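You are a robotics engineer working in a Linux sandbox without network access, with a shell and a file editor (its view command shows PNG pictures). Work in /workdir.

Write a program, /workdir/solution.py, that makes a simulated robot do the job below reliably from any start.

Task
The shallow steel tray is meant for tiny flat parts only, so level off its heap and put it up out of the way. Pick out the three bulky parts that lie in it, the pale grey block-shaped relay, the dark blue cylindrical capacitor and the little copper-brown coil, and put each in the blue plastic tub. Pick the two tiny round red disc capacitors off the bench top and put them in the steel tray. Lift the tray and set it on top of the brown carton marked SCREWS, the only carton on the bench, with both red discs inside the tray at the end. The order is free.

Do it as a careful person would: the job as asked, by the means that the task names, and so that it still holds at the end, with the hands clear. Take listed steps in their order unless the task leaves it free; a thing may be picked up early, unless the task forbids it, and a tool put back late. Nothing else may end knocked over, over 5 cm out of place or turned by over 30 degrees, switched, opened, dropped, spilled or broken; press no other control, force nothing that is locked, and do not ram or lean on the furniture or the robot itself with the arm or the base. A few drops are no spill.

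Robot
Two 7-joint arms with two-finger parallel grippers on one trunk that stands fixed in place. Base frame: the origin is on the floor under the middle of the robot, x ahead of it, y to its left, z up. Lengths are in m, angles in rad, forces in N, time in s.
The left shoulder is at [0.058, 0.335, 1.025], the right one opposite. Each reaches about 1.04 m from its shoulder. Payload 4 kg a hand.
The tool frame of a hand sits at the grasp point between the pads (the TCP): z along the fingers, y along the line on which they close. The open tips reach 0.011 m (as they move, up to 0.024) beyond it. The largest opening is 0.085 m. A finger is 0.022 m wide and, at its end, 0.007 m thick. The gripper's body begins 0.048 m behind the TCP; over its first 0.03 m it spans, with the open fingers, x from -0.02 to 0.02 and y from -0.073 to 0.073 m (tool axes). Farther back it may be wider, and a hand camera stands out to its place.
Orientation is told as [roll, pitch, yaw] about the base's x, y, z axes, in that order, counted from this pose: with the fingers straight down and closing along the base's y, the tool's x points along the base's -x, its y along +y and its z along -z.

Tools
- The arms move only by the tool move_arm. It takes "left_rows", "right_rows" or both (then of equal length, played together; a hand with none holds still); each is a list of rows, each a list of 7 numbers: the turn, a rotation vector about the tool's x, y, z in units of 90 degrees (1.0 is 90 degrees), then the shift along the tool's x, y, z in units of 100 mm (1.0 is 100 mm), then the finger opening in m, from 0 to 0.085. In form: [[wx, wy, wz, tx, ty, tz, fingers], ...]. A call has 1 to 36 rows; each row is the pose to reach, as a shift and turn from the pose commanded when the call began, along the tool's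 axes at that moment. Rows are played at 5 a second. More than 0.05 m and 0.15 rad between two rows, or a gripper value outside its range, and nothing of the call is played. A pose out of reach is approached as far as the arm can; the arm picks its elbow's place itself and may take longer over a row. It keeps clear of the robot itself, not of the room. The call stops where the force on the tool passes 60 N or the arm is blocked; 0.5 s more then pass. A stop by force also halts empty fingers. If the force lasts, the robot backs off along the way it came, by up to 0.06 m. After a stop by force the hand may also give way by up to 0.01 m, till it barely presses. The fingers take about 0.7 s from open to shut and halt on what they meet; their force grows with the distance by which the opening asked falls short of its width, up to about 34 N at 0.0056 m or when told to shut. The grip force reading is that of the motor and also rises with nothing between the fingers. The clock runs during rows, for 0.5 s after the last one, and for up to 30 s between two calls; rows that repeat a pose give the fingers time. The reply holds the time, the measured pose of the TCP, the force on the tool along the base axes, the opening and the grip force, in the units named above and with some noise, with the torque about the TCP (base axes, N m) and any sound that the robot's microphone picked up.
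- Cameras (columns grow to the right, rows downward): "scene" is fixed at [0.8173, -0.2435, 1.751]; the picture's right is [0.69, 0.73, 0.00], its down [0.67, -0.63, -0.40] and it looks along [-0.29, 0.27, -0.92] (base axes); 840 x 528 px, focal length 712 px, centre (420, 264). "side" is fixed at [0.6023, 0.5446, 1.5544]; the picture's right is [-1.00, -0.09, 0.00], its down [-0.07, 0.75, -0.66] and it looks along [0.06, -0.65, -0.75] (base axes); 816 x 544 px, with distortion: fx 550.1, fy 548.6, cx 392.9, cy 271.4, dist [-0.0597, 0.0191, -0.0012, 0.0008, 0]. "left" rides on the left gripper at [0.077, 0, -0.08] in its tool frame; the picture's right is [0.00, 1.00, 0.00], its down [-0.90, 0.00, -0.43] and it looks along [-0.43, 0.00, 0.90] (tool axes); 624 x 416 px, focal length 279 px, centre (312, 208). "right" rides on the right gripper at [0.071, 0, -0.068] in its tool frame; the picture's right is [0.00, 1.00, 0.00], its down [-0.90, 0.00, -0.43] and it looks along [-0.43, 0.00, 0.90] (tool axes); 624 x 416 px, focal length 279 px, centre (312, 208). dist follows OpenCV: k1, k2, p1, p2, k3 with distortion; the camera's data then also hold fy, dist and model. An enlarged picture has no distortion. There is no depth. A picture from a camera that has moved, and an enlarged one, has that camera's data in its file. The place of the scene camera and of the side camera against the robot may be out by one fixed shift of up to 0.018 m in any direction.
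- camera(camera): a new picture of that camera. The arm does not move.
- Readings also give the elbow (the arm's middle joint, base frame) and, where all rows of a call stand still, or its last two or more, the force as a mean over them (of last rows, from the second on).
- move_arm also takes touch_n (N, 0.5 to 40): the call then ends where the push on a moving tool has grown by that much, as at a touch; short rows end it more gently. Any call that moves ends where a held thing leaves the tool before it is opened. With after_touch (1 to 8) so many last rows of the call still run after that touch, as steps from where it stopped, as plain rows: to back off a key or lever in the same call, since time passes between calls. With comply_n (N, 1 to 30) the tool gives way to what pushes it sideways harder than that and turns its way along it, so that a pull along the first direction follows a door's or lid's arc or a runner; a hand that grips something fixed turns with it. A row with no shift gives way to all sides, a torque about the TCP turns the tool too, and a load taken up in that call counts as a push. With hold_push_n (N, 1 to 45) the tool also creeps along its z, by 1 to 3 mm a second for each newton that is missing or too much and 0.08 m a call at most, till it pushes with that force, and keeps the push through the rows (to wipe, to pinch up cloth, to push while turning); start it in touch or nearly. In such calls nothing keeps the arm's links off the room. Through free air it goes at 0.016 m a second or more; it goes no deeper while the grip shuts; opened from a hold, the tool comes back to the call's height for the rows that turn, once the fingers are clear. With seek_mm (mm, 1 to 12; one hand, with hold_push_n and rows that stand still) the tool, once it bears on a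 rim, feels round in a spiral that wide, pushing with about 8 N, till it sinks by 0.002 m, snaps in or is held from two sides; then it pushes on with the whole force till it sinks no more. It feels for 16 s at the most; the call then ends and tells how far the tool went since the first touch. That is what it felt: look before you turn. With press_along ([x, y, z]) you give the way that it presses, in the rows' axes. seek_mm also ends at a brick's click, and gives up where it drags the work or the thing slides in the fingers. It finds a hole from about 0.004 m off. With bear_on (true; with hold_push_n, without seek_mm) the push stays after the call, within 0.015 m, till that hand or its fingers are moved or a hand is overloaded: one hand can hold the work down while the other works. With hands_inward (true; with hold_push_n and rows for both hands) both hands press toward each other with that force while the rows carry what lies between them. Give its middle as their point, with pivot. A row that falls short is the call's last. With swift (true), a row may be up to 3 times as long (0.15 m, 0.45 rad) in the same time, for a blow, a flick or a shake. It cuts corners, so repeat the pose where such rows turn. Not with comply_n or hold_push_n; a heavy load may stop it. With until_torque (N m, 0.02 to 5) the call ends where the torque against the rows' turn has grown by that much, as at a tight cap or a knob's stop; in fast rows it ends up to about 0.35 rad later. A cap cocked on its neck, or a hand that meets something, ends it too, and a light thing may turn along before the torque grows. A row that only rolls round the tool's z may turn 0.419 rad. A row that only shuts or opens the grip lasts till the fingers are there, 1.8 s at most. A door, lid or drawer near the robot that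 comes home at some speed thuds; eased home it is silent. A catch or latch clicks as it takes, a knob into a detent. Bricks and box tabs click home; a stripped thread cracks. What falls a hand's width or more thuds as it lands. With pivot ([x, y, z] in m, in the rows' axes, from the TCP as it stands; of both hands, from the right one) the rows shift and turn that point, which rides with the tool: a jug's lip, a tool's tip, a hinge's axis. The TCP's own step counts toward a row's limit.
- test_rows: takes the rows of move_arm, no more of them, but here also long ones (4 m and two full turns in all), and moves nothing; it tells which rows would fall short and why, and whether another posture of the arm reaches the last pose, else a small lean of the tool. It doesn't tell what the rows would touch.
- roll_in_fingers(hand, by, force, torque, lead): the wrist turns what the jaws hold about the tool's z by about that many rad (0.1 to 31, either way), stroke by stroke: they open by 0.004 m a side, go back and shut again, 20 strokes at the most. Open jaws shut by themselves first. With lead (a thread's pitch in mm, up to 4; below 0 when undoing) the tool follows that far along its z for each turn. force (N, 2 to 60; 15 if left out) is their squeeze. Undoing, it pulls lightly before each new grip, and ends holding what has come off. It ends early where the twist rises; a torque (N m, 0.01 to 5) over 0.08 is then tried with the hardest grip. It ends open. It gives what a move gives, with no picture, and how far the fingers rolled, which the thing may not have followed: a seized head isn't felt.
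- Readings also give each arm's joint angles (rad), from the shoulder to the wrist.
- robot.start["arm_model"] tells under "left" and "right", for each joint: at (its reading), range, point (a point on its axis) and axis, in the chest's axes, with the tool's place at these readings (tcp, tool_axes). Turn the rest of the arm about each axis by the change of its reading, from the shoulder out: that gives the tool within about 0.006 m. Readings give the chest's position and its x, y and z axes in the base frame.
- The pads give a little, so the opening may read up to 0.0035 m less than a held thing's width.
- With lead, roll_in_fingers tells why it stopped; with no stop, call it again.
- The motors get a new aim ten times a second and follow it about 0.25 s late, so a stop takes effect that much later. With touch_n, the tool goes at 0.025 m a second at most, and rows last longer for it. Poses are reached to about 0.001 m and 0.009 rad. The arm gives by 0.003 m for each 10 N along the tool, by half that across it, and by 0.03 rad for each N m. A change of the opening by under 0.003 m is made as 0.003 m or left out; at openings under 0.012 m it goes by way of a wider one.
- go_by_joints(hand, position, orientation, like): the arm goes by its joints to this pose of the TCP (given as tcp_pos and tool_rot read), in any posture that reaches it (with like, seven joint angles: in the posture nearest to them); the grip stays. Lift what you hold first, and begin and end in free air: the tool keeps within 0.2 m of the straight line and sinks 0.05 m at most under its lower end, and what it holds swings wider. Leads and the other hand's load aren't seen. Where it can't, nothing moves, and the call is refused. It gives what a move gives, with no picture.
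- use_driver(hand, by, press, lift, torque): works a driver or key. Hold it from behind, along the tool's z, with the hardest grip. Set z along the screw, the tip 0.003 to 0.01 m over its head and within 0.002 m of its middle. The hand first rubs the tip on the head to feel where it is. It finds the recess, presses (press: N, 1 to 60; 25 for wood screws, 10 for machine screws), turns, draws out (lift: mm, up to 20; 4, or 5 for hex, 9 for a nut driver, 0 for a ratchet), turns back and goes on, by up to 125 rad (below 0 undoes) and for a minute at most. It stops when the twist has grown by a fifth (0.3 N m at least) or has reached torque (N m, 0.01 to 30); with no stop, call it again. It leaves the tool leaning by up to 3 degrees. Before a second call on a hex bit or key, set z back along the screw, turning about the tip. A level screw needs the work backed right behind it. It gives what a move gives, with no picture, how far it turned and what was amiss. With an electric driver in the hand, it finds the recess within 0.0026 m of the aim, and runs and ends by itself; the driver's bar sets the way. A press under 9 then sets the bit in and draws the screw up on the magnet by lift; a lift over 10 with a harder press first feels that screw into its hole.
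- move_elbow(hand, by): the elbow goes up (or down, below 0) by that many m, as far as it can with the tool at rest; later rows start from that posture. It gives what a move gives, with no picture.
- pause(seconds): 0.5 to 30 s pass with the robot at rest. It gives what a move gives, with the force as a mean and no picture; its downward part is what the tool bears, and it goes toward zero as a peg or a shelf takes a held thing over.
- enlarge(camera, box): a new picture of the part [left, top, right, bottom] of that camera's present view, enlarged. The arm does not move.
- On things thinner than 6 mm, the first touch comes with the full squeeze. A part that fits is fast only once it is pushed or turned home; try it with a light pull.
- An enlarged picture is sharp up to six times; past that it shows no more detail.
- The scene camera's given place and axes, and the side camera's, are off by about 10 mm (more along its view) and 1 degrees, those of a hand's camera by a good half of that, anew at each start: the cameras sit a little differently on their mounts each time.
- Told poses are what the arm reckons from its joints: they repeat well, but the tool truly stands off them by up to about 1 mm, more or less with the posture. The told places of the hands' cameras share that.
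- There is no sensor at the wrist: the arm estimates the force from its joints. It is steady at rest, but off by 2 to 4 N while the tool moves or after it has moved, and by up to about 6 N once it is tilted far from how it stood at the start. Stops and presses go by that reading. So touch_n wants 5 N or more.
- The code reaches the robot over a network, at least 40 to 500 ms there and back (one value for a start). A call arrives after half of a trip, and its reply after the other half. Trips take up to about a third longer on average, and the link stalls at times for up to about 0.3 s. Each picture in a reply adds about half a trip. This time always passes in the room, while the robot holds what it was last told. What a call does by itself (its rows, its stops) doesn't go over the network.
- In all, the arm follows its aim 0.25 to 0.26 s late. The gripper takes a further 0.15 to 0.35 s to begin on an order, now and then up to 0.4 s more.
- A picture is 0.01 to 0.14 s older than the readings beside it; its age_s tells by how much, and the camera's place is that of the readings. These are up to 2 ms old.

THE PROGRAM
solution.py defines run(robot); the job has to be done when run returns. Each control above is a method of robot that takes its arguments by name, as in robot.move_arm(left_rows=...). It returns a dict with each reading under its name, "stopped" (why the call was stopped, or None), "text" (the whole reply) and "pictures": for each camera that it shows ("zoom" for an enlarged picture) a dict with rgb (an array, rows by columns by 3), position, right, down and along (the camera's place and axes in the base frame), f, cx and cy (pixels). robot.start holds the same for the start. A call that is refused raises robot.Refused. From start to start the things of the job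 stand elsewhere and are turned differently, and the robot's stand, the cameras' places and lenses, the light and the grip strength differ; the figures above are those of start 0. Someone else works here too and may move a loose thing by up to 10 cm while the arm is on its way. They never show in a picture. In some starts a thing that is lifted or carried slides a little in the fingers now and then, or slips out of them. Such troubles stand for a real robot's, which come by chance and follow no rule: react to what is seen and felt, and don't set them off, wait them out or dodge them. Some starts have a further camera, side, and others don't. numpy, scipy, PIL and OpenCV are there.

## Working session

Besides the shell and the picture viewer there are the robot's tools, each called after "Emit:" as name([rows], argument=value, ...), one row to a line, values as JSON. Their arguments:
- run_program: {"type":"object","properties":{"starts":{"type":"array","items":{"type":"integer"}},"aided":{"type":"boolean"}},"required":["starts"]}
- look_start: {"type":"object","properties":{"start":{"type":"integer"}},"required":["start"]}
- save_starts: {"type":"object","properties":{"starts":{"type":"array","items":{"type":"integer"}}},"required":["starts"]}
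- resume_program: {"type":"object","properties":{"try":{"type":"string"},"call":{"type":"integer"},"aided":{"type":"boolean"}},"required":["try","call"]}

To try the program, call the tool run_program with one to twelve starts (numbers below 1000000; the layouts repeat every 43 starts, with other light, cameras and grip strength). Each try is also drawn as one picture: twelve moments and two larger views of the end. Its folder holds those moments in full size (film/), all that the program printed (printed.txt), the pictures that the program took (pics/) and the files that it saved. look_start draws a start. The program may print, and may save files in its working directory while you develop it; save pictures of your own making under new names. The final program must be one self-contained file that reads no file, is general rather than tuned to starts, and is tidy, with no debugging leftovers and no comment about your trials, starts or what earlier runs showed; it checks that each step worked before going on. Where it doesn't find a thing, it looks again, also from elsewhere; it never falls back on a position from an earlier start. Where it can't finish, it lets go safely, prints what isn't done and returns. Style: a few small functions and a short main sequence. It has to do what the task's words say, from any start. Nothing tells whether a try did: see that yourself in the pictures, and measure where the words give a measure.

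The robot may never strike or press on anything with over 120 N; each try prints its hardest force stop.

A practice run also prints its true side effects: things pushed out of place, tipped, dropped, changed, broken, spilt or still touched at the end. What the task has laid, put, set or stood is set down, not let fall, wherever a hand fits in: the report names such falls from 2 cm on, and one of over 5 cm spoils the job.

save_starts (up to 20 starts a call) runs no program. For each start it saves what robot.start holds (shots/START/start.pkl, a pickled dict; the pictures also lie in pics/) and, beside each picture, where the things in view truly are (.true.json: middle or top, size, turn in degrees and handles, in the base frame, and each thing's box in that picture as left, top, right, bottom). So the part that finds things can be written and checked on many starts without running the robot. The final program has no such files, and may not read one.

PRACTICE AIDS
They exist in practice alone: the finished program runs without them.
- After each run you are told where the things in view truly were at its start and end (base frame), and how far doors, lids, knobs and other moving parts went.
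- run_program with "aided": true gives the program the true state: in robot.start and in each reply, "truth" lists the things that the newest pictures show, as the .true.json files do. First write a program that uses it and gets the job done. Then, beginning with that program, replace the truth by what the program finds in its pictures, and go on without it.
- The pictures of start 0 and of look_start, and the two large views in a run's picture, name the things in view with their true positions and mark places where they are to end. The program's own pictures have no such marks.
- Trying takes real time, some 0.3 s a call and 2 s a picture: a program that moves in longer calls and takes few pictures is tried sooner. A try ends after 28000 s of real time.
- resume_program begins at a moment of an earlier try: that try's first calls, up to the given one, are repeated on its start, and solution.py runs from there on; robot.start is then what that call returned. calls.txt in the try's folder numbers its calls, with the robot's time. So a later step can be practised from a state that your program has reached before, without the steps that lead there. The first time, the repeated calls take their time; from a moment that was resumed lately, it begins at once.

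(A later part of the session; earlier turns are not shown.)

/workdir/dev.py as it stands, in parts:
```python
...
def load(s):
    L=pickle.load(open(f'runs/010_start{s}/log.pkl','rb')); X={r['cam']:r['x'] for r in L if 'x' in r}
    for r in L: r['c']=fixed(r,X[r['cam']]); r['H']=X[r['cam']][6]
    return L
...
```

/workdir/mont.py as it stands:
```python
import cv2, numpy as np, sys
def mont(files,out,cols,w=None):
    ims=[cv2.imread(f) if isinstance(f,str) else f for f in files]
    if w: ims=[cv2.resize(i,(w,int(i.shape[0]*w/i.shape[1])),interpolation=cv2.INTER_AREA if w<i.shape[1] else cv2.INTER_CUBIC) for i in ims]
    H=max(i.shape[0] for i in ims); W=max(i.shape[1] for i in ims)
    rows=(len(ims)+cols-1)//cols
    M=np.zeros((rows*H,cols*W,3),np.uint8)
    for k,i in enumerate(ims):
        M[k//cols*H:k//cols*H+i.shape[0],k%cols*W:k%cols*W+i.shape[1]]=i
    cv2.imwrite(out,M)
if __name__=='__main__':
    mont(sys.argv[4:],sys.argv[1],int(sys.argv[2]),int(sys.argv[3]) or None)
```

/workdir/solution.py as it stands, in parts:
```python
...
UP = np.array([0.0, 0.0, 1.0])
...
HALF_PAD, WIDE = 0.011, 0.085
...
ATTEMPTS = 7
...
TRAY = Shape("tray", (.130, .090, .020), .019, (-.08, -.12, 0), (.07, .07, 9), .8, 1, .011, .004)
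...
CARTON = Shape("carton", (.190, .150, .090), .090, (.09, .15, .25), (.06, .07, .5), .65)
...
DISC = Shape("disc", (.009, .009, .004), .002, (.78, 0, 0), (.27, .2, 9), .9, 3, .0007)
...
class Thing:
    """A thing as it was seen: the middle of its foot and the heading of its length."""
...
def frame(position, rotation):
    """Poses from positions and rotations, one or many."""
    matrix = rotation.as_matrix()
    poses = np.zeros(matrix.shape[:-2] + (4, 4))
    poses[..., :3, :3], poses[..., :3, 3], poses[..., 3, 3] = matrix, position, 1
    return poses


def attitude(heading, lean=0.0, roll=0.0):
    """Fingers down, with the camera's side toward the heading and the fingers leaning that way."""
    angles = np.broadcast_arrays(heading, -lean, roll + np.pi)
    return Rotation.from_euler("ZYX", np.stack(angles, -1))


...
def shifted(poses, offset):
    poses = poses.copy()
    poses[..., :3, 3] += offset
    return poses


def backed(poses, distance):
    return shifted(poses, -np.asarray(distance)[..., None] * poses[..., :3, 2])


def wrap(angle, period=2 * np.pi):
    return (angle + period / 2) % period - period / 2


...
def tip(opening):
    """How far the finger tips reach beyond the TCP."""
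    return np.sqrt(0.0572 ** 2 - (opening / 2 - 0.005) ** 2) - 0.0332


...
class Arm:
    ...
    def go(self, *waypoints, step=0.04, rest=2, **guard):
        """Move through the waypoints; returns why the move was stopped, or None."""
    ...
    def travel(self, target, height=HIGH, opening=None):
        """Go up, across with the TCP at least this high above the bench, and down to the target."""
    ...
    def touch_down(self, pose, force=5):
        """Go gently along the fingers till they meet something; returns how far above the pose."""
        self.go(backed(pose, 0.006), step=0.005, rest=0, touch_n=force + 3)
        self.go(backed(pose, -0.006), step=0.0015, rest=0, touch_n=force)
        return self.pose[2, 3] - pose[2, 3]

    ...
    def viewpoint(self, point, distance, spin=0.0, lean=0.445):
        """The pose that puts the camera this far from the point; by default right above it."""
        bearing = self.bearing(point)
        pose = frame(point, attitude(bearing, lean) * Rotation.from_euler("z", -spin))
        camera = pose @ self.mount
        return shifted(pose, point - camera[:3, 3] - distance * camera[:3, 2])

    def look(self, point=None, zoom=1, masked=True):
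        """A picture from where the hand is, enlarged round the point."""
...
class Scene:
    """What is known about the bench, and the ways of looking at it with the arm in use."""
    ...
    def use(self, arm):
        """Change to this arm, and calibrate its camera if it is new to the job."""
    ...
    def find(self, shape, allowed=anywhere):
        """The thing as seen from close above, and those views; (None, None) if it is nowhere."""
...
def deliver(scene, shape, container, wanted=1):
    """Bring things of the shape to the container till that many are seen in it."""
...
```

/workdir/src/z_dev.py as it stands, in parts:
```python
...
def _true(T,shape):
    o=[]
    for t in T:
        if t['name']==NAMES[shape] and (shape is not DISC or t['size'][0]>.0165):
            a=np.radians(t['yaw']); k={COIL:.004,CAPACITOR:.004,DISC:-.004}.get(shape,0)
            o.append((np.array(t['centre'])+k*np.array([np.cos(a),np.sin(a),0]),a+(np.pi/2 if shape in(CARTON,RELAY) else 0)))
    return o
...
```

View /workdir/runs/037_start1001/film.png

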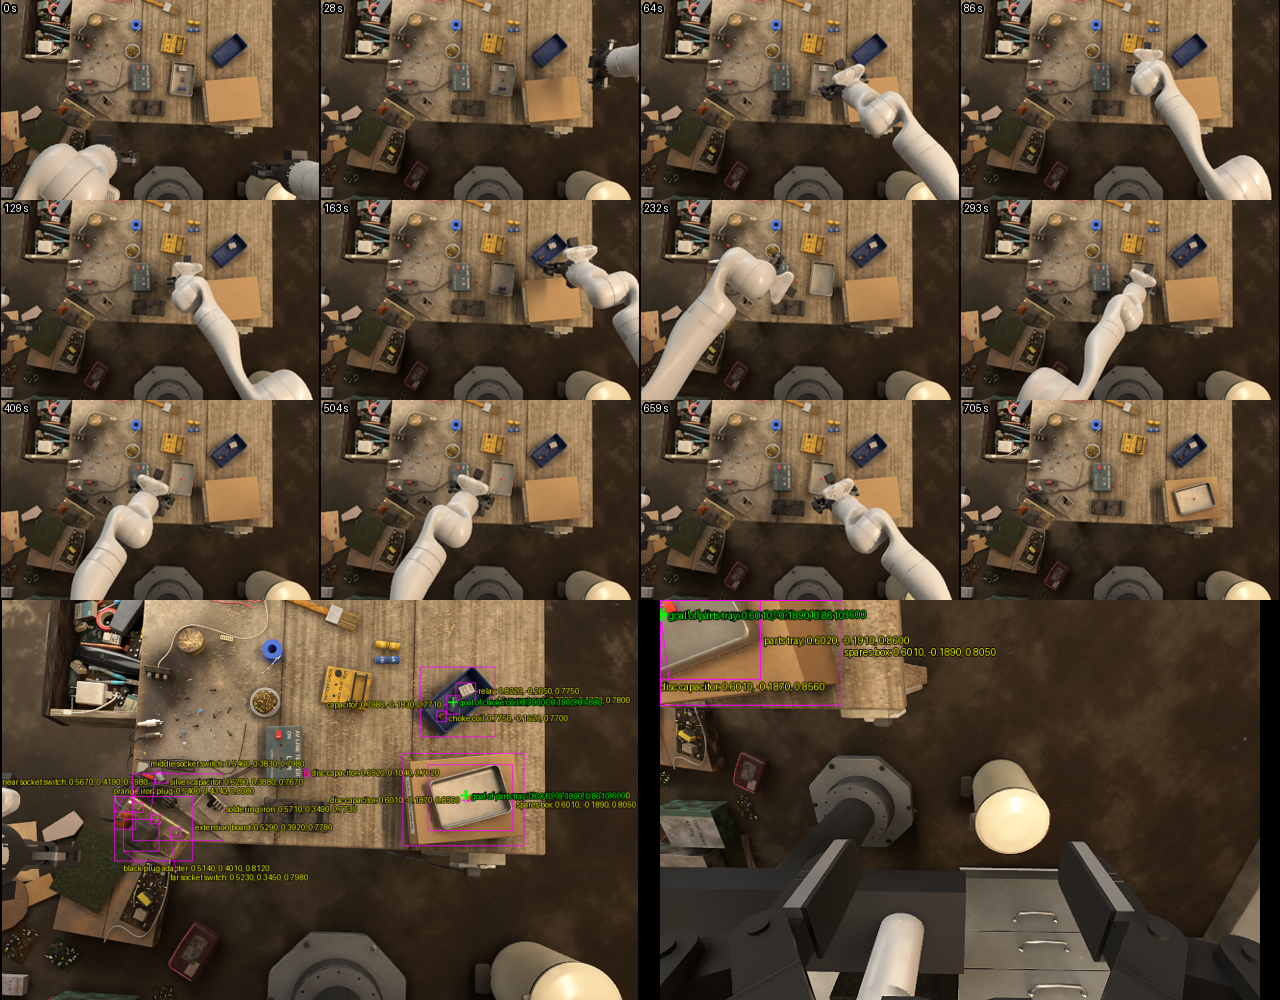

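```bash
cd /workdir && P=runs/037_start1001/pics; ls $P | grep -E "^(137|145|152|155|167|175|191|203|211|227|239|255)_.*png"; python3 mont.py /tmp/m.png 3 420 $(for n in 137 145 152 155 167 175 191 203 211 227 239 255; do ls $P/${n}_*.png | head -1; done); sed -n 143,162p runs/037_start1001/calls.txt | tr '\n' ';'
```

```text
155_left.png
227_zoom.png
143 265.0 s move_arm;144 266.6 s move_arm;145 266.9 s enlarge;146 270.1 s move_arm;147 272.5 s move_arm;148 273.9 s move_arm;149 276.5 s move_arm;150 278.5 s move_arm;151 284.8 s move_arm;152 285.1 s camera;153 288.2 s move_arm;154 290.6 s move_arm;155 290.9 s camera;156 293.2 s move_arm;157 294.6 s move_arm;158 296.0 s move_arm;159 297.6 s move_arm;160 299.0 s move_arm;161 299.2 s camera;162 301.4 s move_arm;ls: cannot access 'runs/037_start1001/pics/137_*.png': No such file or directory
ls: cannot access 'runs/037_start1001/pics/145_*.png': No such file or directory
ls: cannot access 'runs/037_start1001/pics/152_*.png': No such file or directory
ls: cannot access 'runs/037_start1001/pics/167_*.png': No such file or directory
ls: cannot access 'runs/037_start1001/pics/175_*.png': No such file or directory
ls: cannot access 'runs/037_start1001/pics/191_*.png': No such file or directory
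ls: cannot access 'runs/037_start1001/pics/203_*.png': No such file or directory
ls: cannot access 'runs/037_start1001/pics/211_*.png': No such file or directory
ls: cannot access 'runs/037_start1001/pics/239_*.png': No such file or directory
ls: cannot access 'runs/037_start1001/pics/255_*.png': No such file or directory
```

View /tmp/m.png

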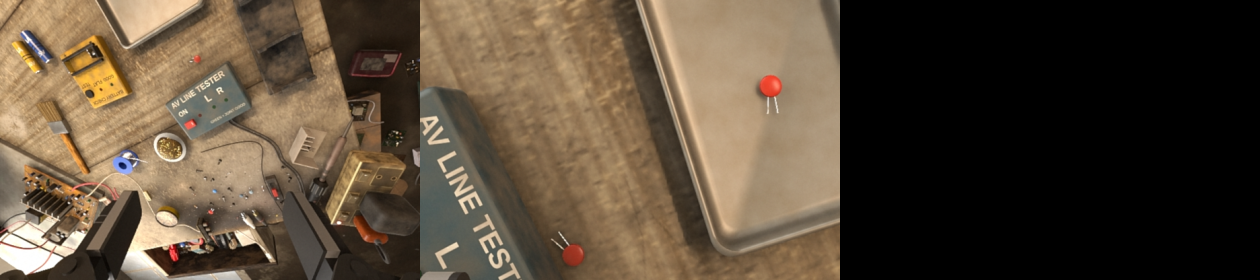

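```bash
cd /workdir && P=runs/037_start1001/pics; ls $P/*.png | sed 's/.*\///' | tr '\n' ' '; cat runs/037_start1001/printed.txt | head -5
```

```text
000_left.png 000_right.png 000_scene.png 000_side.png 004_right.png 007_right.png 009_right.png 012_right.png 014_right.png 017_right.png 020_right.png 022_right.png 024_right.png 028_right.png 030_right.png 032_right.png 035_right.png 038_right.png 040_right.png 043_zoom.png 045_zoom.png 047_zoom.png 053_zoom.png 062_right.png 066_right.png 074_right.png 076_right.png 078_right.png 081_zoom.png 083_zoom.png 085_zoom.png 090_zoom.png 099_right.png 103_right.png 110_right.png 112_right.png 115_right.png 117_zoom.png 119_zoom.png 121_zoom.png 126_zoom.png 136_right.png 140_right.png 146_right.png 149_right.png 151_right.png 155_left.png 157_left.png 159_left.png 161_left.png 164_left.png 166_left.png 168_zoom.png 170_zoom.png 173_zoom.png 177_zoom.png 185_left.png 188_left.png 195_left.png 197_left.png 199_left.png 201_zoom.png 204_zoom.png 206_zoom.png 210_zoom.png 221_left.png 223_left.png 225_left.png 227_zoom.png 230_zoom.png 232_zoom.png 234_zoom.png 236_zoom.png 238_zoom.png 240_zoom.png 242_zoom.png 244_zoom.png 249_zoom.png 257_zoom.png 260_zoom.png 262_zoom.png 266_zoom.png 270_zoom.png 273_zoom.png 275_zoom.png 279_zoom.png 288_zoom.png 290_zoom.png 292_zoom.png 296_zoom.png 301_zoom.png 303_zoom.png 305_zoom.png 309_zoom.png 318_zoom.png 320_zoom.png 322_zoom.png 326_zoom.png 331_zoom.png 333_zoom.png 335_zoom.png 339_zoom.png 347_zoom.png 350_zoom.png 352_zoom.png 356_zoom.png 360_zoom.png 362_zoom.png 364_zoom.png 369_zoom.png 377_zoom.png 379_zoom.png 381_zoom.png 385_zoom.png 390_zoom.png 392_zoom.png 394_zoom.png 398_zoom.png 407_zoom.png 409_zoom.png 411_zoom.png 415_zoom.png 420_right.png 422_right.png 424_right.png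 429_right.png 436_right.png 439_right.png 446_right.png 448_right.png 450_right.png Not done: both discs in the tray
```

```bash
cd /workdir && P=runs/037_start1001/pics; python3 mont.py /tmp/m.png 4 330 $(for n in 168 177 201 210 227 240 249 257 266 279 296 309 326 339 356 415; do ls $P/${n}_*.png | head -1; done); sed -n 171,192p runs/037_start1001/calls.txt | tr '\n' ';'
```

```text
171 312.3 s enlarge;172 314.3 s move_arm;173 316.3 s move_arm;174 317.8 s move_arm;175 318.1 s enlarge;176 321.2 s move_arm;177 323.5 s move_arm;178 324.9 s move_arm;179 327.1 s move_arm;180 329.1 s move_arm;181 330.9 s move_arm;182 332.1 s move_arm;183 334.1 s move_arm;184 335.5 s move_arm;185 335.8 s camera;186 337.9 s move_arm;187 338.2 s camera;188 340.3 s move_arm;189 340.6 s camera;190 343.3 s move_arm;191 343.5 s enlarge;192 345.7 s move_arm;
```

View /tmp/m.png

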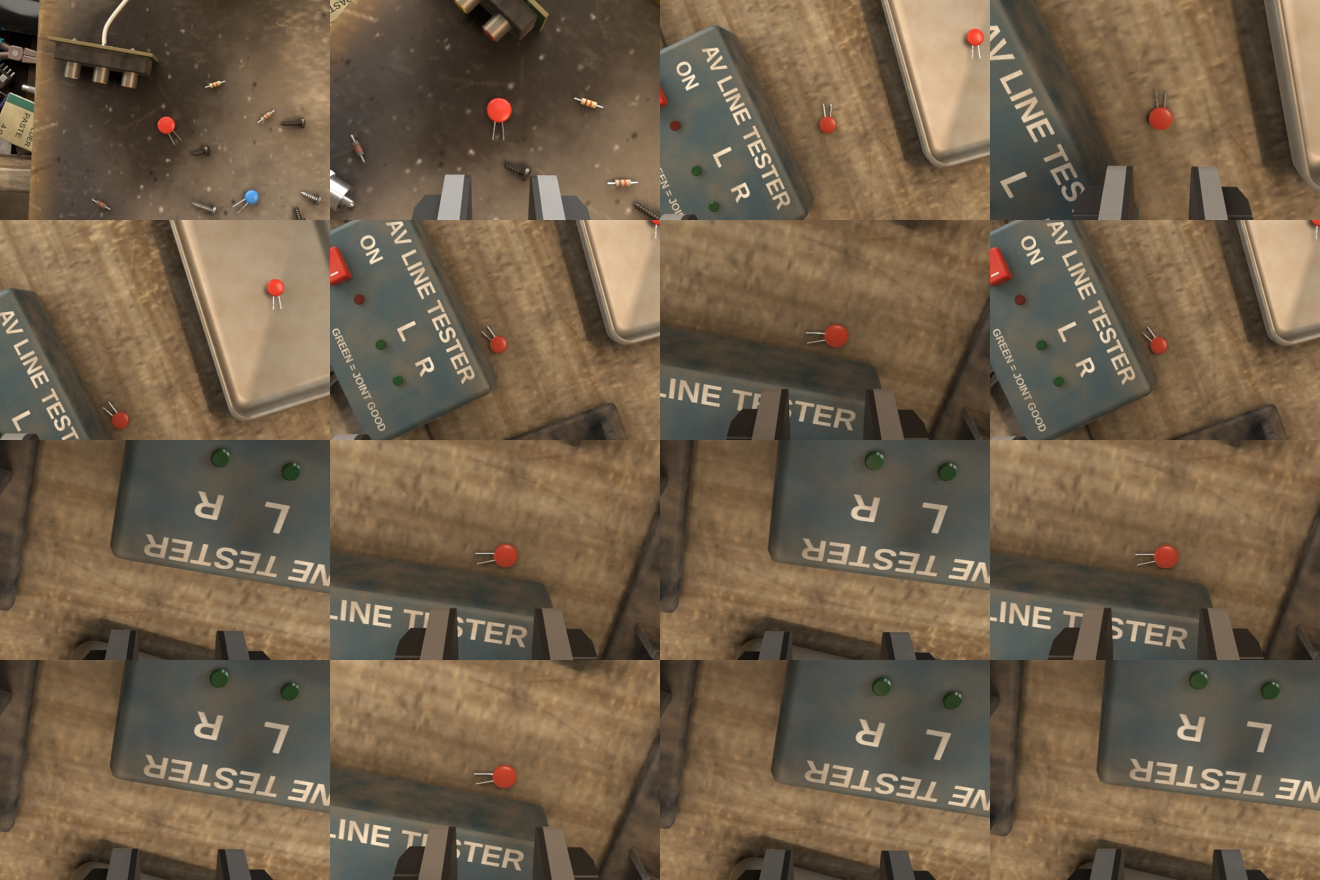

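```bash
cd /workdir && cat > x38.py <<'EOF'

def _setup(robot,start):
    now=robot.start
    robot.start=pickle.load(open('/workdir/shots/%d/start.pkl'%start,'rb'))
    warnings.simplefilter("ignore", RuntimeWarning)
    scene=Scene(robot)
    for a in (scene.left,scene.right): a.reading=now
    scene.left.opening=scene.left.width
    scene.use(scene.left)
    scene.known[CARTON]=Thing(CARTON,np.array([.601,-.189,.76]),np.radians(-83))
    scene.find(TRAY)
    return scene
EOF
cat > x38b.py <<'EOF'
def _run(robot):
    global ATTEMPTS
    scene=_setup(robot,1001); ATTEMPTS=2
    print(deliver(scene,DISC,TRAY,2))
    print(' '*2500)
EOF
cat src/[a-e]_*.py src/z_dev.py x38.py x38b.py > solution.py
```

```text
(no output)
```

Emit:
save_starts(starts=[1001])

```text
shots/1001: start.pkl, pics/000_scene.true.json, pics/000_right.true.json, pics/000_left.true.json, pics/000_side.true.json
```

Emit:
resume_program(try="037_start1001", call=189, aided=true)

```text
start 1001: the program ran to its end; ended at 496 s after 92 calls; force stops 0; side effects: none; picture: runs/039_start1001/film.png
truly, at the start (base frame, m): relay middle [0.72, -0.01, 0.775], turned 180.0 degrees; blue parts tub middle [0.797, -0.188, 0.78], turned 133.0 degrees; capacitor middle [0.642, -0.006, 0.771], turned -90.0 degrees; choke coil middle [0.684, -0.012, 0.77], turned 180.0 degrees; disc capacitor middle [0.671, 0.087, 0.762], turned -21.0 degrees; parts tray middle [0.68, -0.01, 0.77], turned 175.0 degrees; disc capacitor middle [0.802, 0.368, 0.762], turned -145.0 degrees; spares box middle [0.601, -0.189, 0.805], turned -173.0 degrees; far socket switch middle [0.523, 0.345, 0.798], turned to -10.0 degrees (shut -10.0, open 10.0); black plug adapter middle [0.514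, 0.401, 0.812], turned -120.0 degrees; iron rest middle [0.565, 0.12, 0.782], turned -92.0 degrees; heat sink middle [0.574, 0.284, 0.775], turned -130.0 degrees; middle socket switch middle [0.546, 0.383, 0.798], turned to -10.0 degrees (shut -10.0, open 10.0); orange iron plug middle [0.54, 0.434, 0.808], turned -120.0 degrees; extension board middle [0.529, 0.392, 0.778], turned -120.0 degrees; near socket switch middle [0.567, 0.419, 0.798], turned to -10.0 degrees (shut -10.0, open 10.0)
truly, at the end (base frame, m): relay middle [0.822, -0.205, 0.775], turned -155.0 degrees; blue parts tub middle [0.798, -0.187, 0.78], turned 132.0 degrees; capacitor middle [0.798, -0.183, 0.771], turned 159.0 degrees; choke coil middle [0.775, -0.162, 0.77], turned 143.0 degrees; disc capacitor middle [0.652, 0.105, 0.762], turned 21.0 degrees; parts tray middle [0.683, -0.007, 0.77], turned 174.0 degrees; disc capacitor middle [0.679, -0.006, 0.766], turned 160.0 degrees; spares box middle [0.601, -0.189, 0.805], turned -173.0 degrees; AV line tester middle [0.68, 0.149, 0.777], turned -176.0 degrees; tester switch middle [0.716, 0.162, 0.795], turned to -10.0 degrees (shut -10.0, open 10.0); iron rest middle [0.565, 0.12, 0.782], turned -92.0 degrees; brass wool tip cleaner middle [0.785, 0.19, 0.773], turned 180.0 degrees; sprung battery contact middle [0.792, 0.009, 0.785], slid to -0.0 (shut 0.0, open 0.004); screw middle [0.724, 0.26, 0.762], turned 40.0 degrees; battery checker middle [0.82, 0.03, 0.775], turned -8.0 degrees; heat sink middle [0.574, 0.284, 0.775], turned -130.0 degrees
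truly, parts that move: far socket switch turns from -10 (shut) to 10 (open) degrees: -10 at the start, -10 to -10 on the way, -10 at the end; middle socket switch turns from -10 (shut) to 10 (open) degrees: -10 at the start, -10 to -10 on the way, -10 at the end; near socket switch turns from -10 (shut) to 10 (open) degrees: -10 at the start, -10 to -10 on the way, -10 at the end; sprung battery contact slides from 0 (shut) to 4 (open) mm: -0 at the start, -0 to -0 on the way, -0 at the end; black test button slides from 0 (shut) to 1 (open) mm: -0 at the start, -0 to -0 on the way, -0 at the end; tester switch turns from -10 (shut) to 10 (open) degrees: -10 at the start, -10 to -10 on the way, -10 at the end; mains switch turns from -10 (shut) to 10 (open) degrees: 10 at the start, 10 to 10 on the way, 10 at the end; red slider slides from 0 (shut) to 12 (open) mm: -0 at the start, -0 to -0 on the way, -0 at the end
```

```bash
cd /workdir && grep -v "r0.08" runs/039_start1001/dev.txt | cut -c1-150 | head -60; grep -n "drag\|press" x23.py | head -20
```

```text
[14 365s] survey  cpu 0.2
[14 365s] fit_mount ([-1.1, -6.0, 3.3, 2.9, -2.2, -6.7], 1659, 0.7613) cpu 1.4
    v0+6 r0.42    tray 1.00 @(0.684 -0.009 0.761 174) err(1.5 -1.5 0)
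    v6+3 r0.13    tray 1.28 @(0.684 -0.008 0.761 174) err(1.5 -1.0 0)
    v0+6 r0.42    disc 0.67 @(0.634 0.422 0.761 -180) err(-14.0 318.2 -21)
    v9+3 r0.04    disc 1.12 @(0.629 0.406 0.761 -180) err(-19.0 302.7 -21)
[26 387s] is_round no cpu 0.0
    v9+3 r0.04    disc 1.06 @(0.634 0.421 0.761 -180) err(-14.0 317.4 -21)
[26 387s] is_round no cpu 0.0
    v9+3 r0.04 no disc 0.50 @(0.624 0.391 0.761 -180) err(-23.8 287.7 -21)
    v0+6 r0.42    disc 0.69 @(0.629 0.407 0.761 -180) err(-19.8 303.2 -21)
    v12+3 r0.04    disc 1.11 @(0.629 0.407 0.761 -180) err(-19.0 303.2 -21)
[32 395s] is_round no cpu 0.0
    v12+3 r0.04    disc 1.05 @(0.634 0.421 0.761 -180) err(-14.3 317.7 -21)
[32 395s] is_round no cpu 0.0
    v12+3 r0.04 no disc 0.51 @(0.619 0.394 0.761 -180) err(-29.0 290.7 -21)
    v0+6 r0.42    disc 0.67 @(0.656 0.357 0.761 -180) err(7.2 253.2 -21)
    v15+3 r0.04 no disc 0.88 @(0.656 0.349 0.761 -180) err(8.0 245.2 -21)
    v0+6 r0.42    disc 0.63 @(0.649 0.102 0.761 -180) err(0.7 -1.1 -21)
    v18+3 r0.04    disc 1.34 @(0.649 0.103 0.761 -180) err(1.0 -0.6 -21)
[44 412s] is_round True cpu 0.0
[44 412s] lead_heading disc 1.34 @(0.649 0.103 0.761 18) err(1.0 -0.6 -3) cpu 0.0
    v18+3 r0.11 no tray 0.44 @(0.665 0.064 0.761 94) err(-17.5 71.0 -80)
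[44 412s] plan_pick disc cost 6.98 (0.654 0.100 0.787) h-77 l10 r0 w0.0165+0.0045 spot (0.004, 0) cpu 0.1
    v21+1 r0.02    disc 1.41 @(0.649 0.103 0.761 -180) err(0.5 -0.8 -21)
[48 419s] confirm disc [-0.5 -0.3] 1.42 1.41 cpu 0.1
[50 424s] touch_down 33.4 mm F[0.5, 0.1, 0.7] cpu 0.0
[51 426s] set_fingers 0.0210 -> 0.0208 f0 cpu 0.0
[52 427s] pick disc FAILED cpu 1.2
    v22+3 r0.04    disc 1.35 @(0.649 0.103 0.761 -180) err(1.0 -0.8 -21)
[60 438s] is_round True cpu 0.0
[60 438s] lead_heading disc 1.35 @(0.649 0.103 0.761 20) err(1.0 -0.8 -1) cpu 0.0
    v22+3 r0.11 no tray 0.44 @(0.665 0.064 0.761 94) err(-17.5 70.5 -80)
[60 438s] plan_pick disc cost 7.46 (0.654 0.099 0.786) h105 l-8 r-0 w0.0165+0.0045 spot (0.004, 0) cpu 0.1
    v25+1 r0.02    disc 0.73 @(0.654 0.101 0.761 -180) err(6.0 -2.8 -21)
[64 447s] confirm disc MOVED 0.71 0.73 cpu 0.1
[64 447s] pick disc FAILED cpu 1.2
    v26+3 r0.04    disc 1.35 @(0.649 0.103 0.761 -180) err(1.0 -0.6 -21)
[72 460s] is_round True cpu 0.0
[72 460s] lead_heading disc 1.35 @(0.649 0.103 0.761 18) err(1.0 -0.6 -3) cpu 0.0
    v26+3 r0.11 no tray 0.44 @(0.665 0.064 0.761 93) err(-17.5 71.0 -81)
[72 460s] plan_pick disc cost 7.80 (0.654 0.099 0.786) h-77 l7 r-0 w0.0165+0.0045 spot (0.004, 0) cpu 0.1
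    v29+1 r0.02    disc 1.42 @(0.649 0.103 0.761 -180) err(0.5 -0.8 -21)
[76 468s] confirm disc [-0.5 -0.3] 1.45 1.42 cpu 0.1
[78 472s] touch_down 33.2 mm F[0.6, -0.1, 0.2] cpu 0.0
[79 474s] set_fingers 0.0210 -> 0.0208 f0 cpu 0.0
[80 476s] pick disc FAILED cpu 1.3
    v30+3 r0.04    disc 1.34 @(0.649 0.103 0.761 -180) err(1.0 -0.8 -21)
[88 486s] is_round True cpu 0.0
[88 486s] lead_heading disc 1.34 @(0.649 0.103 0.761 20) err(1.0 -0.8 -1) cpu 0.0
    v30+3 r0.11 no tray 0.43 @(0.665 0.064 0.761 94) err(-17.5 70.5 -80)
[88 486s] plan_pick disc cost 8.26 (0.654 0.099 0.786) h105 l-8 r-0 w0.0165+0.0045 spot (0.004, 0) cpu 0.1
    v33+1 r0.02    disc 0.73 @(0.655 0.101 0.761 -180) err(6.5 -2.6 -21)
[92 495s] confirm disc MOVED 0.69 0.73 cpu 0.1
[92 495s] pick disc FAILED cpu 1.2
[92 495s] deliver disc False ======== cpu 8.1
real 224 pics 34 j1 0.429 0.571 MB 355
42:            p=shifted(p,.004*UP); T=arm.touch_down(p); arm.go(shifted(arm.pose,-t['press']*.001*UP)); F=arm.reading['left_force'][2]; q=arm.pose
44:            q=shifted(q,-t['press']*.0005*UP)
48:            print(n,'TOP',t,'T %.1f F %.1f %.1f'%(T*1000,F,F2),d2 and 'drag %.1f off %.1f turn %.0f of %.0f tilt %d/%d'%(np.linalg.norm(to-d.foot)*1000,np.linalg.norm(d2.foot-to)*1000,np.degrees(wrap(d2.yaw-d.yaw)),np.degrees(turn),tilt0,S['tilt']),file=f,flush=True); d=d2; continue
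```

```bash
cd /workdir && sed -n 30,50p x23.py | cut -c1-220; grep -h TOP runs/023*/*.txt | cut -c1-150 | head -40; cat lg.py; python3 - <<'EOF'
import pickle
L=pickle.load(open('/workdir/runs/039_start1001/log.pkl','rb'))
for t in L['views'][18]['truth']: print(t['name'],t['centre'],t['size'],t['yaw'])
EOF
```

```text
            h=d.yaw+np.radians(t['rel']); u=np.array([np.cos(h),np.sin(h),0])
            p=frame(apply(d.pose,np.array([t['spot'],0,0])),attitude(h,np.radians(t['lean'])))
            p=shifted(p,HALF_PAD*p[:3,0]-t['along']*.001*u-tip(t['op'])*p[:3,2]); return p
        for _ in range(500):
            t=choose(rng,np.linalg.norm(d.foot-home)>.012); p=pose(d)
            if abs(wrap(d.yaw+np.radians(t['rel'])))<1.6 and arm.reaches(p): break
        grip=replace(GRIPS[DISC][-1 if t['kind']=='len' else 2],squeeze=t['sq'])
        arm.travel(backed(p,.05),.06,max(t['op'],.014)); s=see(d,.02)
        if t['kind']=='top': arm.set_fingers(0)
        if not s: d=refind(d.foot); continue
        d=s; p=pose(d); tilt0=S['tilt']
        if t['kind']=='top':
            p=shifted(p,.004*UP); T=arm.touch_down(p); arm.go(shifted(arm.pose,-t['press']*.001*UP)); F=arm.reading['left_force'][2]; q=arm.pose
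            h=wrap(d.yaw+np.radians(t['rel'])); turn=-np.sign(h)*.8; to=d.foot+(home-d.foot)*(1,1,0)+rng.uniform(-.008,.008,3)*(1,1,0)
            q=shifted(q,-t['press']*.0005*UP)
            arm.go(*[frame(d.foot+(to-d.foot)*k,Rotation.from_euler('z',turn*k))@frame(-d.foot,Rotation.identity())@q for k in np.linspace(.1,1,10)],step=.02)
            F2=arm.reading['left_force'][2]; arm.go(shifted(arm.pose,.01*UP),backed(shifted(arm.pose,.01*UP),.04),step=.02); arm.set_fingers(.016)
            d2=see(replace(d,foot=to),.025) or refind(d.foot)
            print(n,'TOP',t,'T %.1f F %.1f %.1f'%(T*1000,F,F2),d2 and 'drag %.1f off %.1f turn %.0f of %.0f tilt %d/%d'%(np.linalg.norm(to-d.foot)*1000,np.linalg.norm(d2.foot-to)*1000,np.degrees(wrap(d2.yaw-d.yaw)),np.de
        T=arm.touch_down(p); s=see(replace(d,foot=d.foot+T*UP))
        if not s or T>.003:
6 TOP {'kind': 'top', 'rel': 93, 'lean': 42, 'along': 0.7, 'spot': 0, 'op': 0, 'sq': 0, 'press': 0.6} T -2.0 F -0.2 -1.4 drag 7.3 off 10.1 turn 7 of -
15 TOP {'kind': 'top', 'rel': 89, 'lean': 18, 'along': 0.1, 'spot': 0, 'op': 0, 'sq': 0, 'press': 1.2} T -1.3 F -0.2 -2.3 drag 0.6 off 6.9 turn 5 of 4
16 TOP {'kind': 'top', 'rel': 105, 'lean': 42, 'along': 0.6, 'spot': 0, 'op': 0, 'sq': 0, 'press': 0.6} T -4.3 F 1.4 1.4 drag 4.0 off 11.1 turn 6 of 4
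4 TOP {'kind': 'top', 'rel': -51, 'lean': 26, 'along': 1.4, 'spot': 0, 'op': 0, 'sq': 0, 'press': 0.6} T -0.4 F 3.2 -0.1 drag 8.1 off 8.2 turn -8 of -
6 TOP {'kind': 'top', 'rel': -91, 'lean': 18, 'along': 1.7, 'spot': 0, 'op': 0, 'sq': 0, 'press': 0.6} T 0.1 F 2.5 3.6 drag 4.7 off 2.5 turn -33 of -4
7 TOP {'kind': 'top', 'rel': 15, 'lean': 18, 'along': 0.9, 'spot': 0, 'op': 0, 'sq': 0, 'press': 1.2} T -0.3 F 2.5 4.6 drag 11.2 off 3.5 turn -19 of -
8 TOP {'kind': 'top', 'rel': 20, 'lean': 18, 'along': 0.6, 'spot': 0, 'op': 0, 'sq': 0, 'press': 1.2} T -0.4 F 2.2 4.6 drag 2.9 off 1.8 turn -15 of -4
19 TOP {'kind': 'top', 'rel': -105, 'lean': 34, 'along': 1.4, 'spot': 0, 'op': 0, 'sq': 0, 'press': 1.2} T -0.2 F 4.6 5.4 drag 7.5 off 0.8 turn -21 of
23 TOP {'kind': 'top', 'rel': -66, 'lean': 26, 'along': 0.9, 'spot': 0, 'op': 0, 'sq': 0, 'press': 1.2} T -0.3 F 3.6 4.6 drag 10.9 off 2.6 turn 19 of 
26 TOP {'kind': 'top', 'rel': 137, 'lean': 42, 'along': 1.0, 'spot': 0, 'op': 0, 'sq': 0, 'press': 0.6} T -1.9 F 1.9 0.1 drag 1.1 off 9.8 turn 19 of 4
13 TOP {'kind': 'top', 'rel': -60, 'lean': 18, 'along': 0.7, 'spot': 0, 'op': 0, 'sq': 0, 'press': 0.6} T -0.7 F 2.8 -0.2 drag 10.0 off 11.2 turn -3 o
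15 TOP {'kind': 'top', 'rel': -84, 'lean': 26, 'along': 1.9, 'spot': 0, 'op': 0, 'sq': 0, 'press': 1.2} T -4.9 F 2.7 3.4 drag 6.9 off 22.9 turn -28 of
20 TOP {'kind': 'top', 'rel': -55, 'lean': 18, 'along': 0.8, 'spot': 0, 'op': 0, 'sq': 0, 'press': 1.2} T -1.2 F 2.6 0.8 drag 8.6 off 13.9 turn -2 of 
22 TOP {'kind': 'top', 'rel': 80, 'lean': 18, 'along': 0.5, 'spot': 0, 'op': 0, 'sq': 0, 'press': 0.6} T -0.3 F 1.8 2.8 drag 13.2 off 2.3 turn 30 of 4
30 TOP {'kind': 'top', 'rel': -55, 'lean': 26, 'along': 0.1, 'spot': 0, 'op': 0, 'sq': 0, 'press': 1.2} T -1.7 F 7.6 6.6 drag 5.0 off 2.4 turn -6 of -
37 TOP {'kind': 'top', 'rel': 106, 'lean': 26, 'along': 1.2, 'spot': 0, 'op': 0, 'sq': 0, 'press': 1.2} T -0.5 F 3.6 1.1 drag 8.7 off 10.2 turn 1 of -
43 TOP {'kind': 'top', 'rel': -164, 'lean': 34, 'along': 1.4, 'spot': 0, 'op': 0, 'sq': 0, 'press': 1.2} T -1.0 F 3.3 3.8 drag 3.3 off 2.2 turn -9 of 
2 TOP {'kind': 'top', 'rel': 109, 'lean': 42, 'along': 0.7, 'spot': 0, 'op': 0, 'sq': 0, 'press': 1.2} T 1.1 F 2.0 5.1 drag 9.9 off 3.2 turn -13 of -4
4 TOP {'kind': 'top', 'rel': -80, 'lean': 18, 'along': 1.7, 'spot': 0, 'op': 0, 'sq': 0, 'press': 0.6} T -0.3 F 1.7 2.3 drag 7.3 off 2.1 turn -34 of -
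8 TOP {'kind': 'top', 'rel': 30, 'lean': 26, 'along': 1.5, 'spot': 0, 'op': 0, 'sq': 0, 'press': 0.6} T -0.6 F 3.1 1.6 drag 4.2 off 3.5 turn 6 of 46 t
10 TOP {'kind': 'top', 'rel': 125, 'lean': 26, 'along': 0.0, 'spot': 0, 'op': 0, 'sq': 0, 'press': 0.6} T -0.5 F 2.6 2.9 drag 9.1 off 1.1 turn 18 of 4
15 TOP {'kind': 'top', 'rel': 65, 'lean': 18, 'along': 1.4, 'spot': 0, 'op': 0, 'sq': 0, 'press': 1.2} T -0.3 F 2.9 -1.3 drag 12.0 off 14.1 turn 2 of 
20 TOP {'kind': 'top', 'rel': 15, 'lean': 34, 'along': 0.5, 'spot': 0, 'op': 0, 'sq': 0, 'press': 0.6} T -0.7 F 3.7 0.8 drag 6.0 off 7.9 turn -12 of -
25 TOP {'kind': 'top', 'rel': 156, 'lean': 26, 'along': 1.4, 'spot': 0, 'op': 0, 'sq': 0, 'press': 0.6} T -0.6 F 3.5 1.5 drag 1.2 off 3.9 turn -6 of -
36 TOP {'kind': 'top', 'rel': -90, 'lean': 26, 'along': 0.7, 'spot': 0, 'op': 0, 'sq': 0, 'press': 1.2} T -0.2 F 3.9 4.6 drag 6.6 off 1.9 turn 26 of 4
38 TOP {'kind': 'top', 'rel': -72, 'lean': 42, 'along': 0.4, 'spot': 0, 'op': 0, 'sq': 0, 'press': 1.2} T 0.1 F 5.8 1.3 drag 10.4 off 15.2 turn -1 of 
26 TOP {'kind': 'top', 'rel': 102, 'lean': 18, 'along': 1.8, 'spot': 0, 'op': 0, 'sq': 0, 'press': 1.2} T -1.3 F 3.7 3.2 drag 8.8 off 4.1 turn -13 of 
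28 TOP {'kind': 'top', 'rel': 81, 'lean': 42, 'along': 0.9, 'spot': 0, 'op': 0, 'sq': 0, 'press': 1.2} T -1.7 F 5.9 5.2 drag 8.5 off 7.3 turn 13 of 46
34 TOP {'kind': 'top', 'rel': 112, 'lean': 18, 'along': 0.7, 'spot': 0, 'op': 0, 'sq': 0, 'press': 1.2} T -1.1 F 3.3 0.8 drag 3.2 off 14.6 turn -4 of 
36 TOP {'kind': 'top', 'rel': -19, 'lean': 34, 'along': 1.0, 'spot': 0, 'op': 0, 'sq': 0, 'press': 0.6} T -2.0 F 3.8 1.0 drag 10.1 off 12.1 turn 10 of
47 TOP {'kind': 'top', 'rel': -79, 'lean': 42, 'along': 1.1, 'spot': 0, 'op': 0, 'sq': 0, 'press': 1.2} T -1.6 F 4.4 6.8 drag 1.7 off 3.6 turn 20 of 4
48 TOP {'kind': 'top', 'rel': -141, 'lean': 34, 'along': 0.7, 'spot': 0, 'op': 0, 'sq': 0, 'press': 0.6} T -2.0 F 3.1 0.8 drag 7.2 off 12.1 turn -5 of
import pickle,time,warnings,sys,glob
warnings.simplefilter('ignore')
exec(''.join(open(f).read() for f in sorted(glob.glob('/workdir/src/[a-e]_*.py'))))
_d=open('/workdir/src/z_dev.py').read(); exec(_d[_d.index('NAMES='):_d.index('class _R')])
from mont import mont
np.set_printoptions(precision=3,suppress=True,linewidth=200)
SH={s.name:s for s in NAMES}
class Log:
    def __init__(s,run):
        s.d=pickle.load(open(f'/workdir/runs/{run}/log.pkl','rb')); s.n=len(s.d['views'])
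    def __getitem__(s,i):
        if not isinstance(i,int): return [s[k] for k in (range(*i.indices(s.n)) if isinstance(i,slice) else i)]
        r=s.d['views'][i]; v=View.__new__(View); v.__dict__.update(r); v.rgb=cv2.imdecode(r['png'],1); v.camera=v.told; v.id=i
        c=s.d['cal'][v.side][0]; return v.develop(*c) if c else v
def pic(v):
    im=np.ascontiguousarray(np.uint8(v.rgb*(1-.3*np.isnan(v.tone)))[...,::-1]); cv2.putText(im,str(v.id),(5,25),0,.8,(0,255,255),2); return im
if __name__=='__main__':
    L=Log(sys.argv[1]); ids=[int(x) for x in sys.argv[2:]]; mont([pic(L[i]) for i in ids],'/tmp/m.png',3 if len(ids)<7 else 4,624 if len(ids)<7 else 470)
relay [0.822, -0.205, 0.775] [0.02, 0.028, 0.022] -155.0
blue parts tub [0.798, -0.187, 0.78] [0.13, 0.07, 0.04] 132.0
capacitor [0.798, -0.183, 0.771] [0.038, 0.014, 0.015] 159.0
choke coil [0.775, -0.162, 0.77] [0.024, 0.011, 0.012] 143.0
disc capacitor [0.652, 0.105, 0.762] [0.017, 0.009, 0.005] 21.0
parts tray [0.683, -0.007, 0.77] [0.13, 0.09, 0.02] 174.0
disc capacitor [0.679, -0.006, 0.766] [0.017, 0.009, 0.005] 160.0
spares box [0.601, -0.189, 0.805] [0.15, 0.19, 0.09] -173.0
iron rest [0.565, 0.12, 0.782] [0.13, 0.062, 0.044] -92.0
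AV line tester [0.68, 0.15, 0.777] [0.11, 0.07, 0.034] -176.0Traceback (most recent call last):
  File "<stdin>", line 3, in <module>
KeyError: 'size'
```

```bash
cd /workdir && cat > x40.py <<'EOF'
def _run(robot):
    scene=_setup(robot,1001); arm=scene.left; rng=np.random.default_rng(1); f=open('lab.txt','w')
    def see():
        arm.look(); o=[t for t in _true(robot.truth,DISC) if t[0][1]>.045]
        return o[0] if o else None
    home=np.array([.655,.078,.76]); arm.travel(arm.viewpoint(home,.2),.06); c,a=see()
    for n in range(40):
        press=rng.choice([.0008,.0015,.0025]); back=rng.choice([.002,.004,.007]); lean=rng.choice([-.12,0,0,.12])
        d=home+(rng.uniform(-.025,.025),0,0)-c
        h=np.arctan2(d[1],d[0]) if np.hypot(*d[:2])>.012 else rng.choice([0,np.pi])+rng.uniform(-.3,.3)
        u=np.array([np.cos(h),np.sin(h),0]); flip=abs(wrap(h))>1.9
        p=frame(np.r_[c[:2],arm.bench+.0045]+(HALF_PAD-back)*u,attitude(h+np.pi*flip,lean*(1-2*flip))); p=backed(p,tip(0))
        arm.travel(backed(p,.04),.06,0.0); T=arm.touch_down(p); q=shifted(arm.pose,-press*UP)
        arm.go(q,shifted(q,.025*u),shifted(q,.025*u+.006*UP),step=.004); arm.go(shifted(arm.pose,.06*UP))
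        arm.travel(arm.viewpoint(c+.012*u,.2),.06); s=see()
        if s is None: print('lost',file=f,flush=True); break
        m=s[0]-c
        print(n,'press %.1f back %.0f lean %.2f rel %4.0f T %.1f -> along %.0f side %.0f turn %.0f z %.3f'%(press*1e3,back*1e3,lean,np.degrees(wrap(h-a)),T*1e3,m@u*1e3,np.cross(u,m)[2]*1e3,np.degrees(wrap(s[1]-a)),s[0][2]),file=f,flush=True)
        c,a=s
    print(' '*2500)
EOF
cat src/[a-e]_*.py src/z_dev.py x38.py x40.py > solution.py
```

```text
(no output)
```

Emit:
resume_program(try="037_start1001", call=189, aided=true)

```text
start 1001: the program ran to its end; ended at 1004 s after 304 calls; force stops 0; side effects: none; picture: runs/040_start1001/film.png
truly, at the start (base frame, m): relay middle [0.72, -0.01, 0.775], turned 180.0 degrees; blue parts tub middle [0.797, -0.188, 0.78], turned 133.0 degrees; capacitor middle [0.642, -0.006, 0.771], turned -90.0 degrees; choke coil middle [0.684, -0.012, 0.77], turned 180.0 degrees; disc capacitor middle [0.671, 0.087, 0.762], turned -21.0 degrees; parts tray middle [0.68, -0.01, 0.77], turned 175.0 degrees; disc capacitor middle [0.802, 0.368, 0.762], turned -145.0 degrees; spares box middle [0.601, -0.189, 0.805], turned -173.0 degrees; far socket switch middle [0.523, 0.345, 0.798], turned to -10.0 degrees (shut -10.0, open 10.0); black plug adapter middle [0.514, 0.401, 0.812], turned -120.0 degrees; iron rest middle [0.565, 0.12, 0.782], turned -92.0 degrees; heat sink middle [0.574, 0.284, 0.775], turned -130.0 degrees; middle socket switch middle [0.546, 0.383, 0.798], turned to -10.0 degrees (shut -10.0, open 10.0); orange iron plug middle [0.54, 0.434, 0.808], turned -120.0 degrees; extension board middle [0.529, 0.392, 0.778], turned -120.0 degrees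; near socket switch middle [0.567, 0.419, 0.798], turned to -10.0 degrees (shut -10.0, open 10.0)
truly, at the end (base frame, m): relay middle [0.822, -0.205, 0.775], turned -155.0 degrees; blue parts tub middle [0.798, -0.187, 0.78], turned 132.0 degrees; capacitor middle [0.798, -0.183, 0.771], turned 159.0 degrees; choke coil middle [0.775, -0.162, 0.77], turned 143.0 degrees; disc capacitor middle [0.687, 0.083, 0.762], turned 29.0 degrees; parts tray middle [0.683, -0.007, 0.77], turned 174.0 degrees; disc capacitor middle [0.679, -0.006, 0.766], turned 160.0 degrees; spares box middle [0.601, -0.189, 0.805], turned -173.0 degrees; AV line tester middle [0.659, 0.136, 0.777], turned -176.0 degrees; tester switch middle [0.695, 0.149, 0.795], turned to -10.0 degrees (shut -10.0, open 10.0); iron rest middle [0.562, 0.12, 0.782], turned -93.0 degrees; sprung battery contact middle [0.792, 0.009, 0.785], slid to -0.0 (shut 0.0, open 0.004); brass wool tip cleaner middle [0.785, 0.19, 0.773], turned 180.0 degrees; screw middle [0.724, 0.26, 0.762], turned 40.0 degrees; battery checker middle [0.82, 0.03, 0.775], turned -8.0 degrees; heat sink middle [0.574, 0.284, 0.775], turned -130.0 degrees
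truly, parts that move: far socket switch turns from -10 (shut) to 10 (open) degrees: -10 at the start, -10 to -10 on the way, -10 at the end; middle socket switch turns from -10 (shut) to 10 (open) degrees: -10 at the start, -10 to -10 on the way, -10 at the end; near socket switch turns from -10 (shut) to 10 (open) degrees: -10 at the start, -10 to -10 on the way, -10 at the end; tester switch turns from -10 (shut) to 10 (open) degrees: -10 at the start, -10 to -10 on the way, -10 at the end; sprung battery contact slides from 0 (shut) to 4 (open) mm: -0 at the start, -0 to -0 on the way, -0 at the end; black test button slides from 0 (shut) to 1 (open) mm: -0 at the start, -0 to -0 on the way, -0 at the end; red slider slides from 0 (shut) to 12 (open) mm: -0 at the start, -0 to -0 on the way, -0 at the end
```

```bash
cd /workdir && sort -k3,3n -k5,5n runs/040_start1001/lab.txt; tail -3 runs/040_start1001/dev.txt
```

```text
18 press 0.8 back 2 lean 0.12 rel  161 T -0.4 -> along -1 side -0 turn 0 z 0.762
3 press 0.8 back 2 lean 0.12 rel  -63 T 29.7 -> along 1 side -1 turn -1 z 0.762
5 press 0.8 back 2 lean -0.12 rel  147 T 29.7 -> along -0 side 1 turn 0 z 0.762
10 press 0.8 back 4 lean 0.00 rel  145 T -2.0 -> along 24 side -1 turn -1 z 0.762
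28 press 0.8 back 4 lean -0.12 rel  177 T -3.0 -> along -1 side 0 turn 0 z 0.762
34 press 0.8 back 4 lean -0.12 rel   -7 T -1.0 -> along 0 side -0 turn 1 z 0.762
27 press 0.8 back 7 lean -0.12 rel   -1 T -0.8 -> along 1 side -0 turn 0 z 0.762
33 press 0.8 back 7 lean 0.00 rel  179 T -1.5 -> along 24 side 2 turn 11 z 0.762
8 press 0.8 back 7 lean 0.00 rel   -2 T 26.9 -> along 0 side 0 turn 0 z 0.762
16 press 1.5 back 2 lean -0.12 rel   -8 T -1.8 -> along -1 side 1 turn 1 z 0.762
31 press 1.5 back 2 lean 0.00 rel -179 T -2.1 -> along -0 side -1 turn 8 z 0.762
7 press 1.5 back 2 lean -0.12 rel  158 T 22.9 -> along 0 side -0 turn 0 z 0.762
0 press 1.5 back 4 lean 0.12 rel -134 T 29.9 -> along 0 side 0 turn 0 z 0.762
11 press 1.5 back 4 lean 0.00 rel  -26 T -1.6 -> along 21 side 1 turn 0 z 0.762
15 press 1.5 back 4 lean 0.00 rel  -21 T -1.7 -> along 23 side 0 turn 0 z 0.762
32 press 1.5 back 4 lean 0.00 rel  178 T -1.4 -> along 26 side -1 turn 1 z 0.762
39 press 1.5 back 4 lean 0.00 rel  -20 T -1.4 -> along 23 side -0 turn 1 z 0.762
6 press 1.5 back 4 lean 0.00 rel  140 T 28.2 -> along 0 side -0 turn 0 z 0.762
24 press 1.5 back 7 lean 0.12 rel  165 T -0.4 -> along 24 side -0 turn -5 z 0.762
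25 press 1.5 back 7 lean -0.12 rel    1 T -0.7 -> along 2 side 0 turn 2 z 0.762
29 press 2.5 back 2 lean -0.12 rel  175 T -2.9 -> along -1 side 1 turn -6 z 0.762
36 press 2.5 back 2 lean 0.00 rel  -24 T -1.4 -> along 24 side 0 turn 1 z 0.762
37 press 2.5 back 2 lean 0.12 rel  -27 T -0.5 -> along 25 side 0 turn 0 z 0.762
9 press 2.5 back 2 lean 0.00 rel  175 T -1.8 -> along 2 side -1 turn 1 z 0.762
13 press 2.5 back 4 lean 0.12 rel  -15 T -1.1 -> along 25 side 1 turn -1 z 0.762
19 press 2.5 back 4 lean 0.00 rel  163 T -1.5 -> along 20 side 0 turn -6 z 0.762
2 press 2.5 back 4 lean 0.00 rel  164 T 28.4 -> along 0 side 0 turn 0 z 0.762
20 press 2.5 back 4 lean 0.00 rel  -13 T -1.4 -> along 25 side 0 turn 2 z 0.762
22 press 2.5 back 4 lean 0.12 rel  -15 T -1.1 -> along 26 side 1 turn 1 z 0.762
26 press 2.5 back 4 lean 0.12 rel   -3 T -1.0 -> along 24 side 0 turn 0 z 0.762
30 press 2.5 back 4 lean 0.00 rel  179 T -1.5 -> along 2 side -0 turn -1 z 0.762
1 press 2.5 back 7 lean 0.12 rel -117 T 29.6 -> along 17 side 2 turn -3 z 0.762
12 press 2.5 back 7 lean 0.12 rel  164 T -0.4 -> along 24 side 1 turn -1 z 0.762
14 press 2.5 back 7 lean -0.12 rel  173 T -2.4 -> along 0 side 1 turn -1 z 0.762
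17 press 2.5 back 7 lean -0.12 rel  -33 T -1.1 -> along 1 side 0 turn -1 z 0.762
21 press 2.5 back 7 lean 0.00 rel  166 T -1.8 -> along 26 side 0 turn 1 z 0.762
23 press 2.5 back 7 lean -0.12 rel  166 T -2.1 -> along 1 side 1 turn -1 z 0.762
35 press 2.5 back 7 lean 0.00 rel  145 T -1.5 -> along 23 side -0 turn 0 z 0.762
38 press 2.5 back 7 lean -0.12 rel  -21 T -1.2 -> along 2 side -0 turn 1 z 0.762
4 press 2.5 back 7 lean 0.00 rel  -37 T 28.5 -> along 9 side -9 turn 4 z 0.762
[293 979s] touch_down -1.2 mm F[0.7, -0.2, -0.3] cpu 0.0
[300 995s] touch_down -1.4 mm F[0.9, 0.1, 0.5] cpu 0.0
real 871 pics 50 j1 0.778 0.571 MB 211
```

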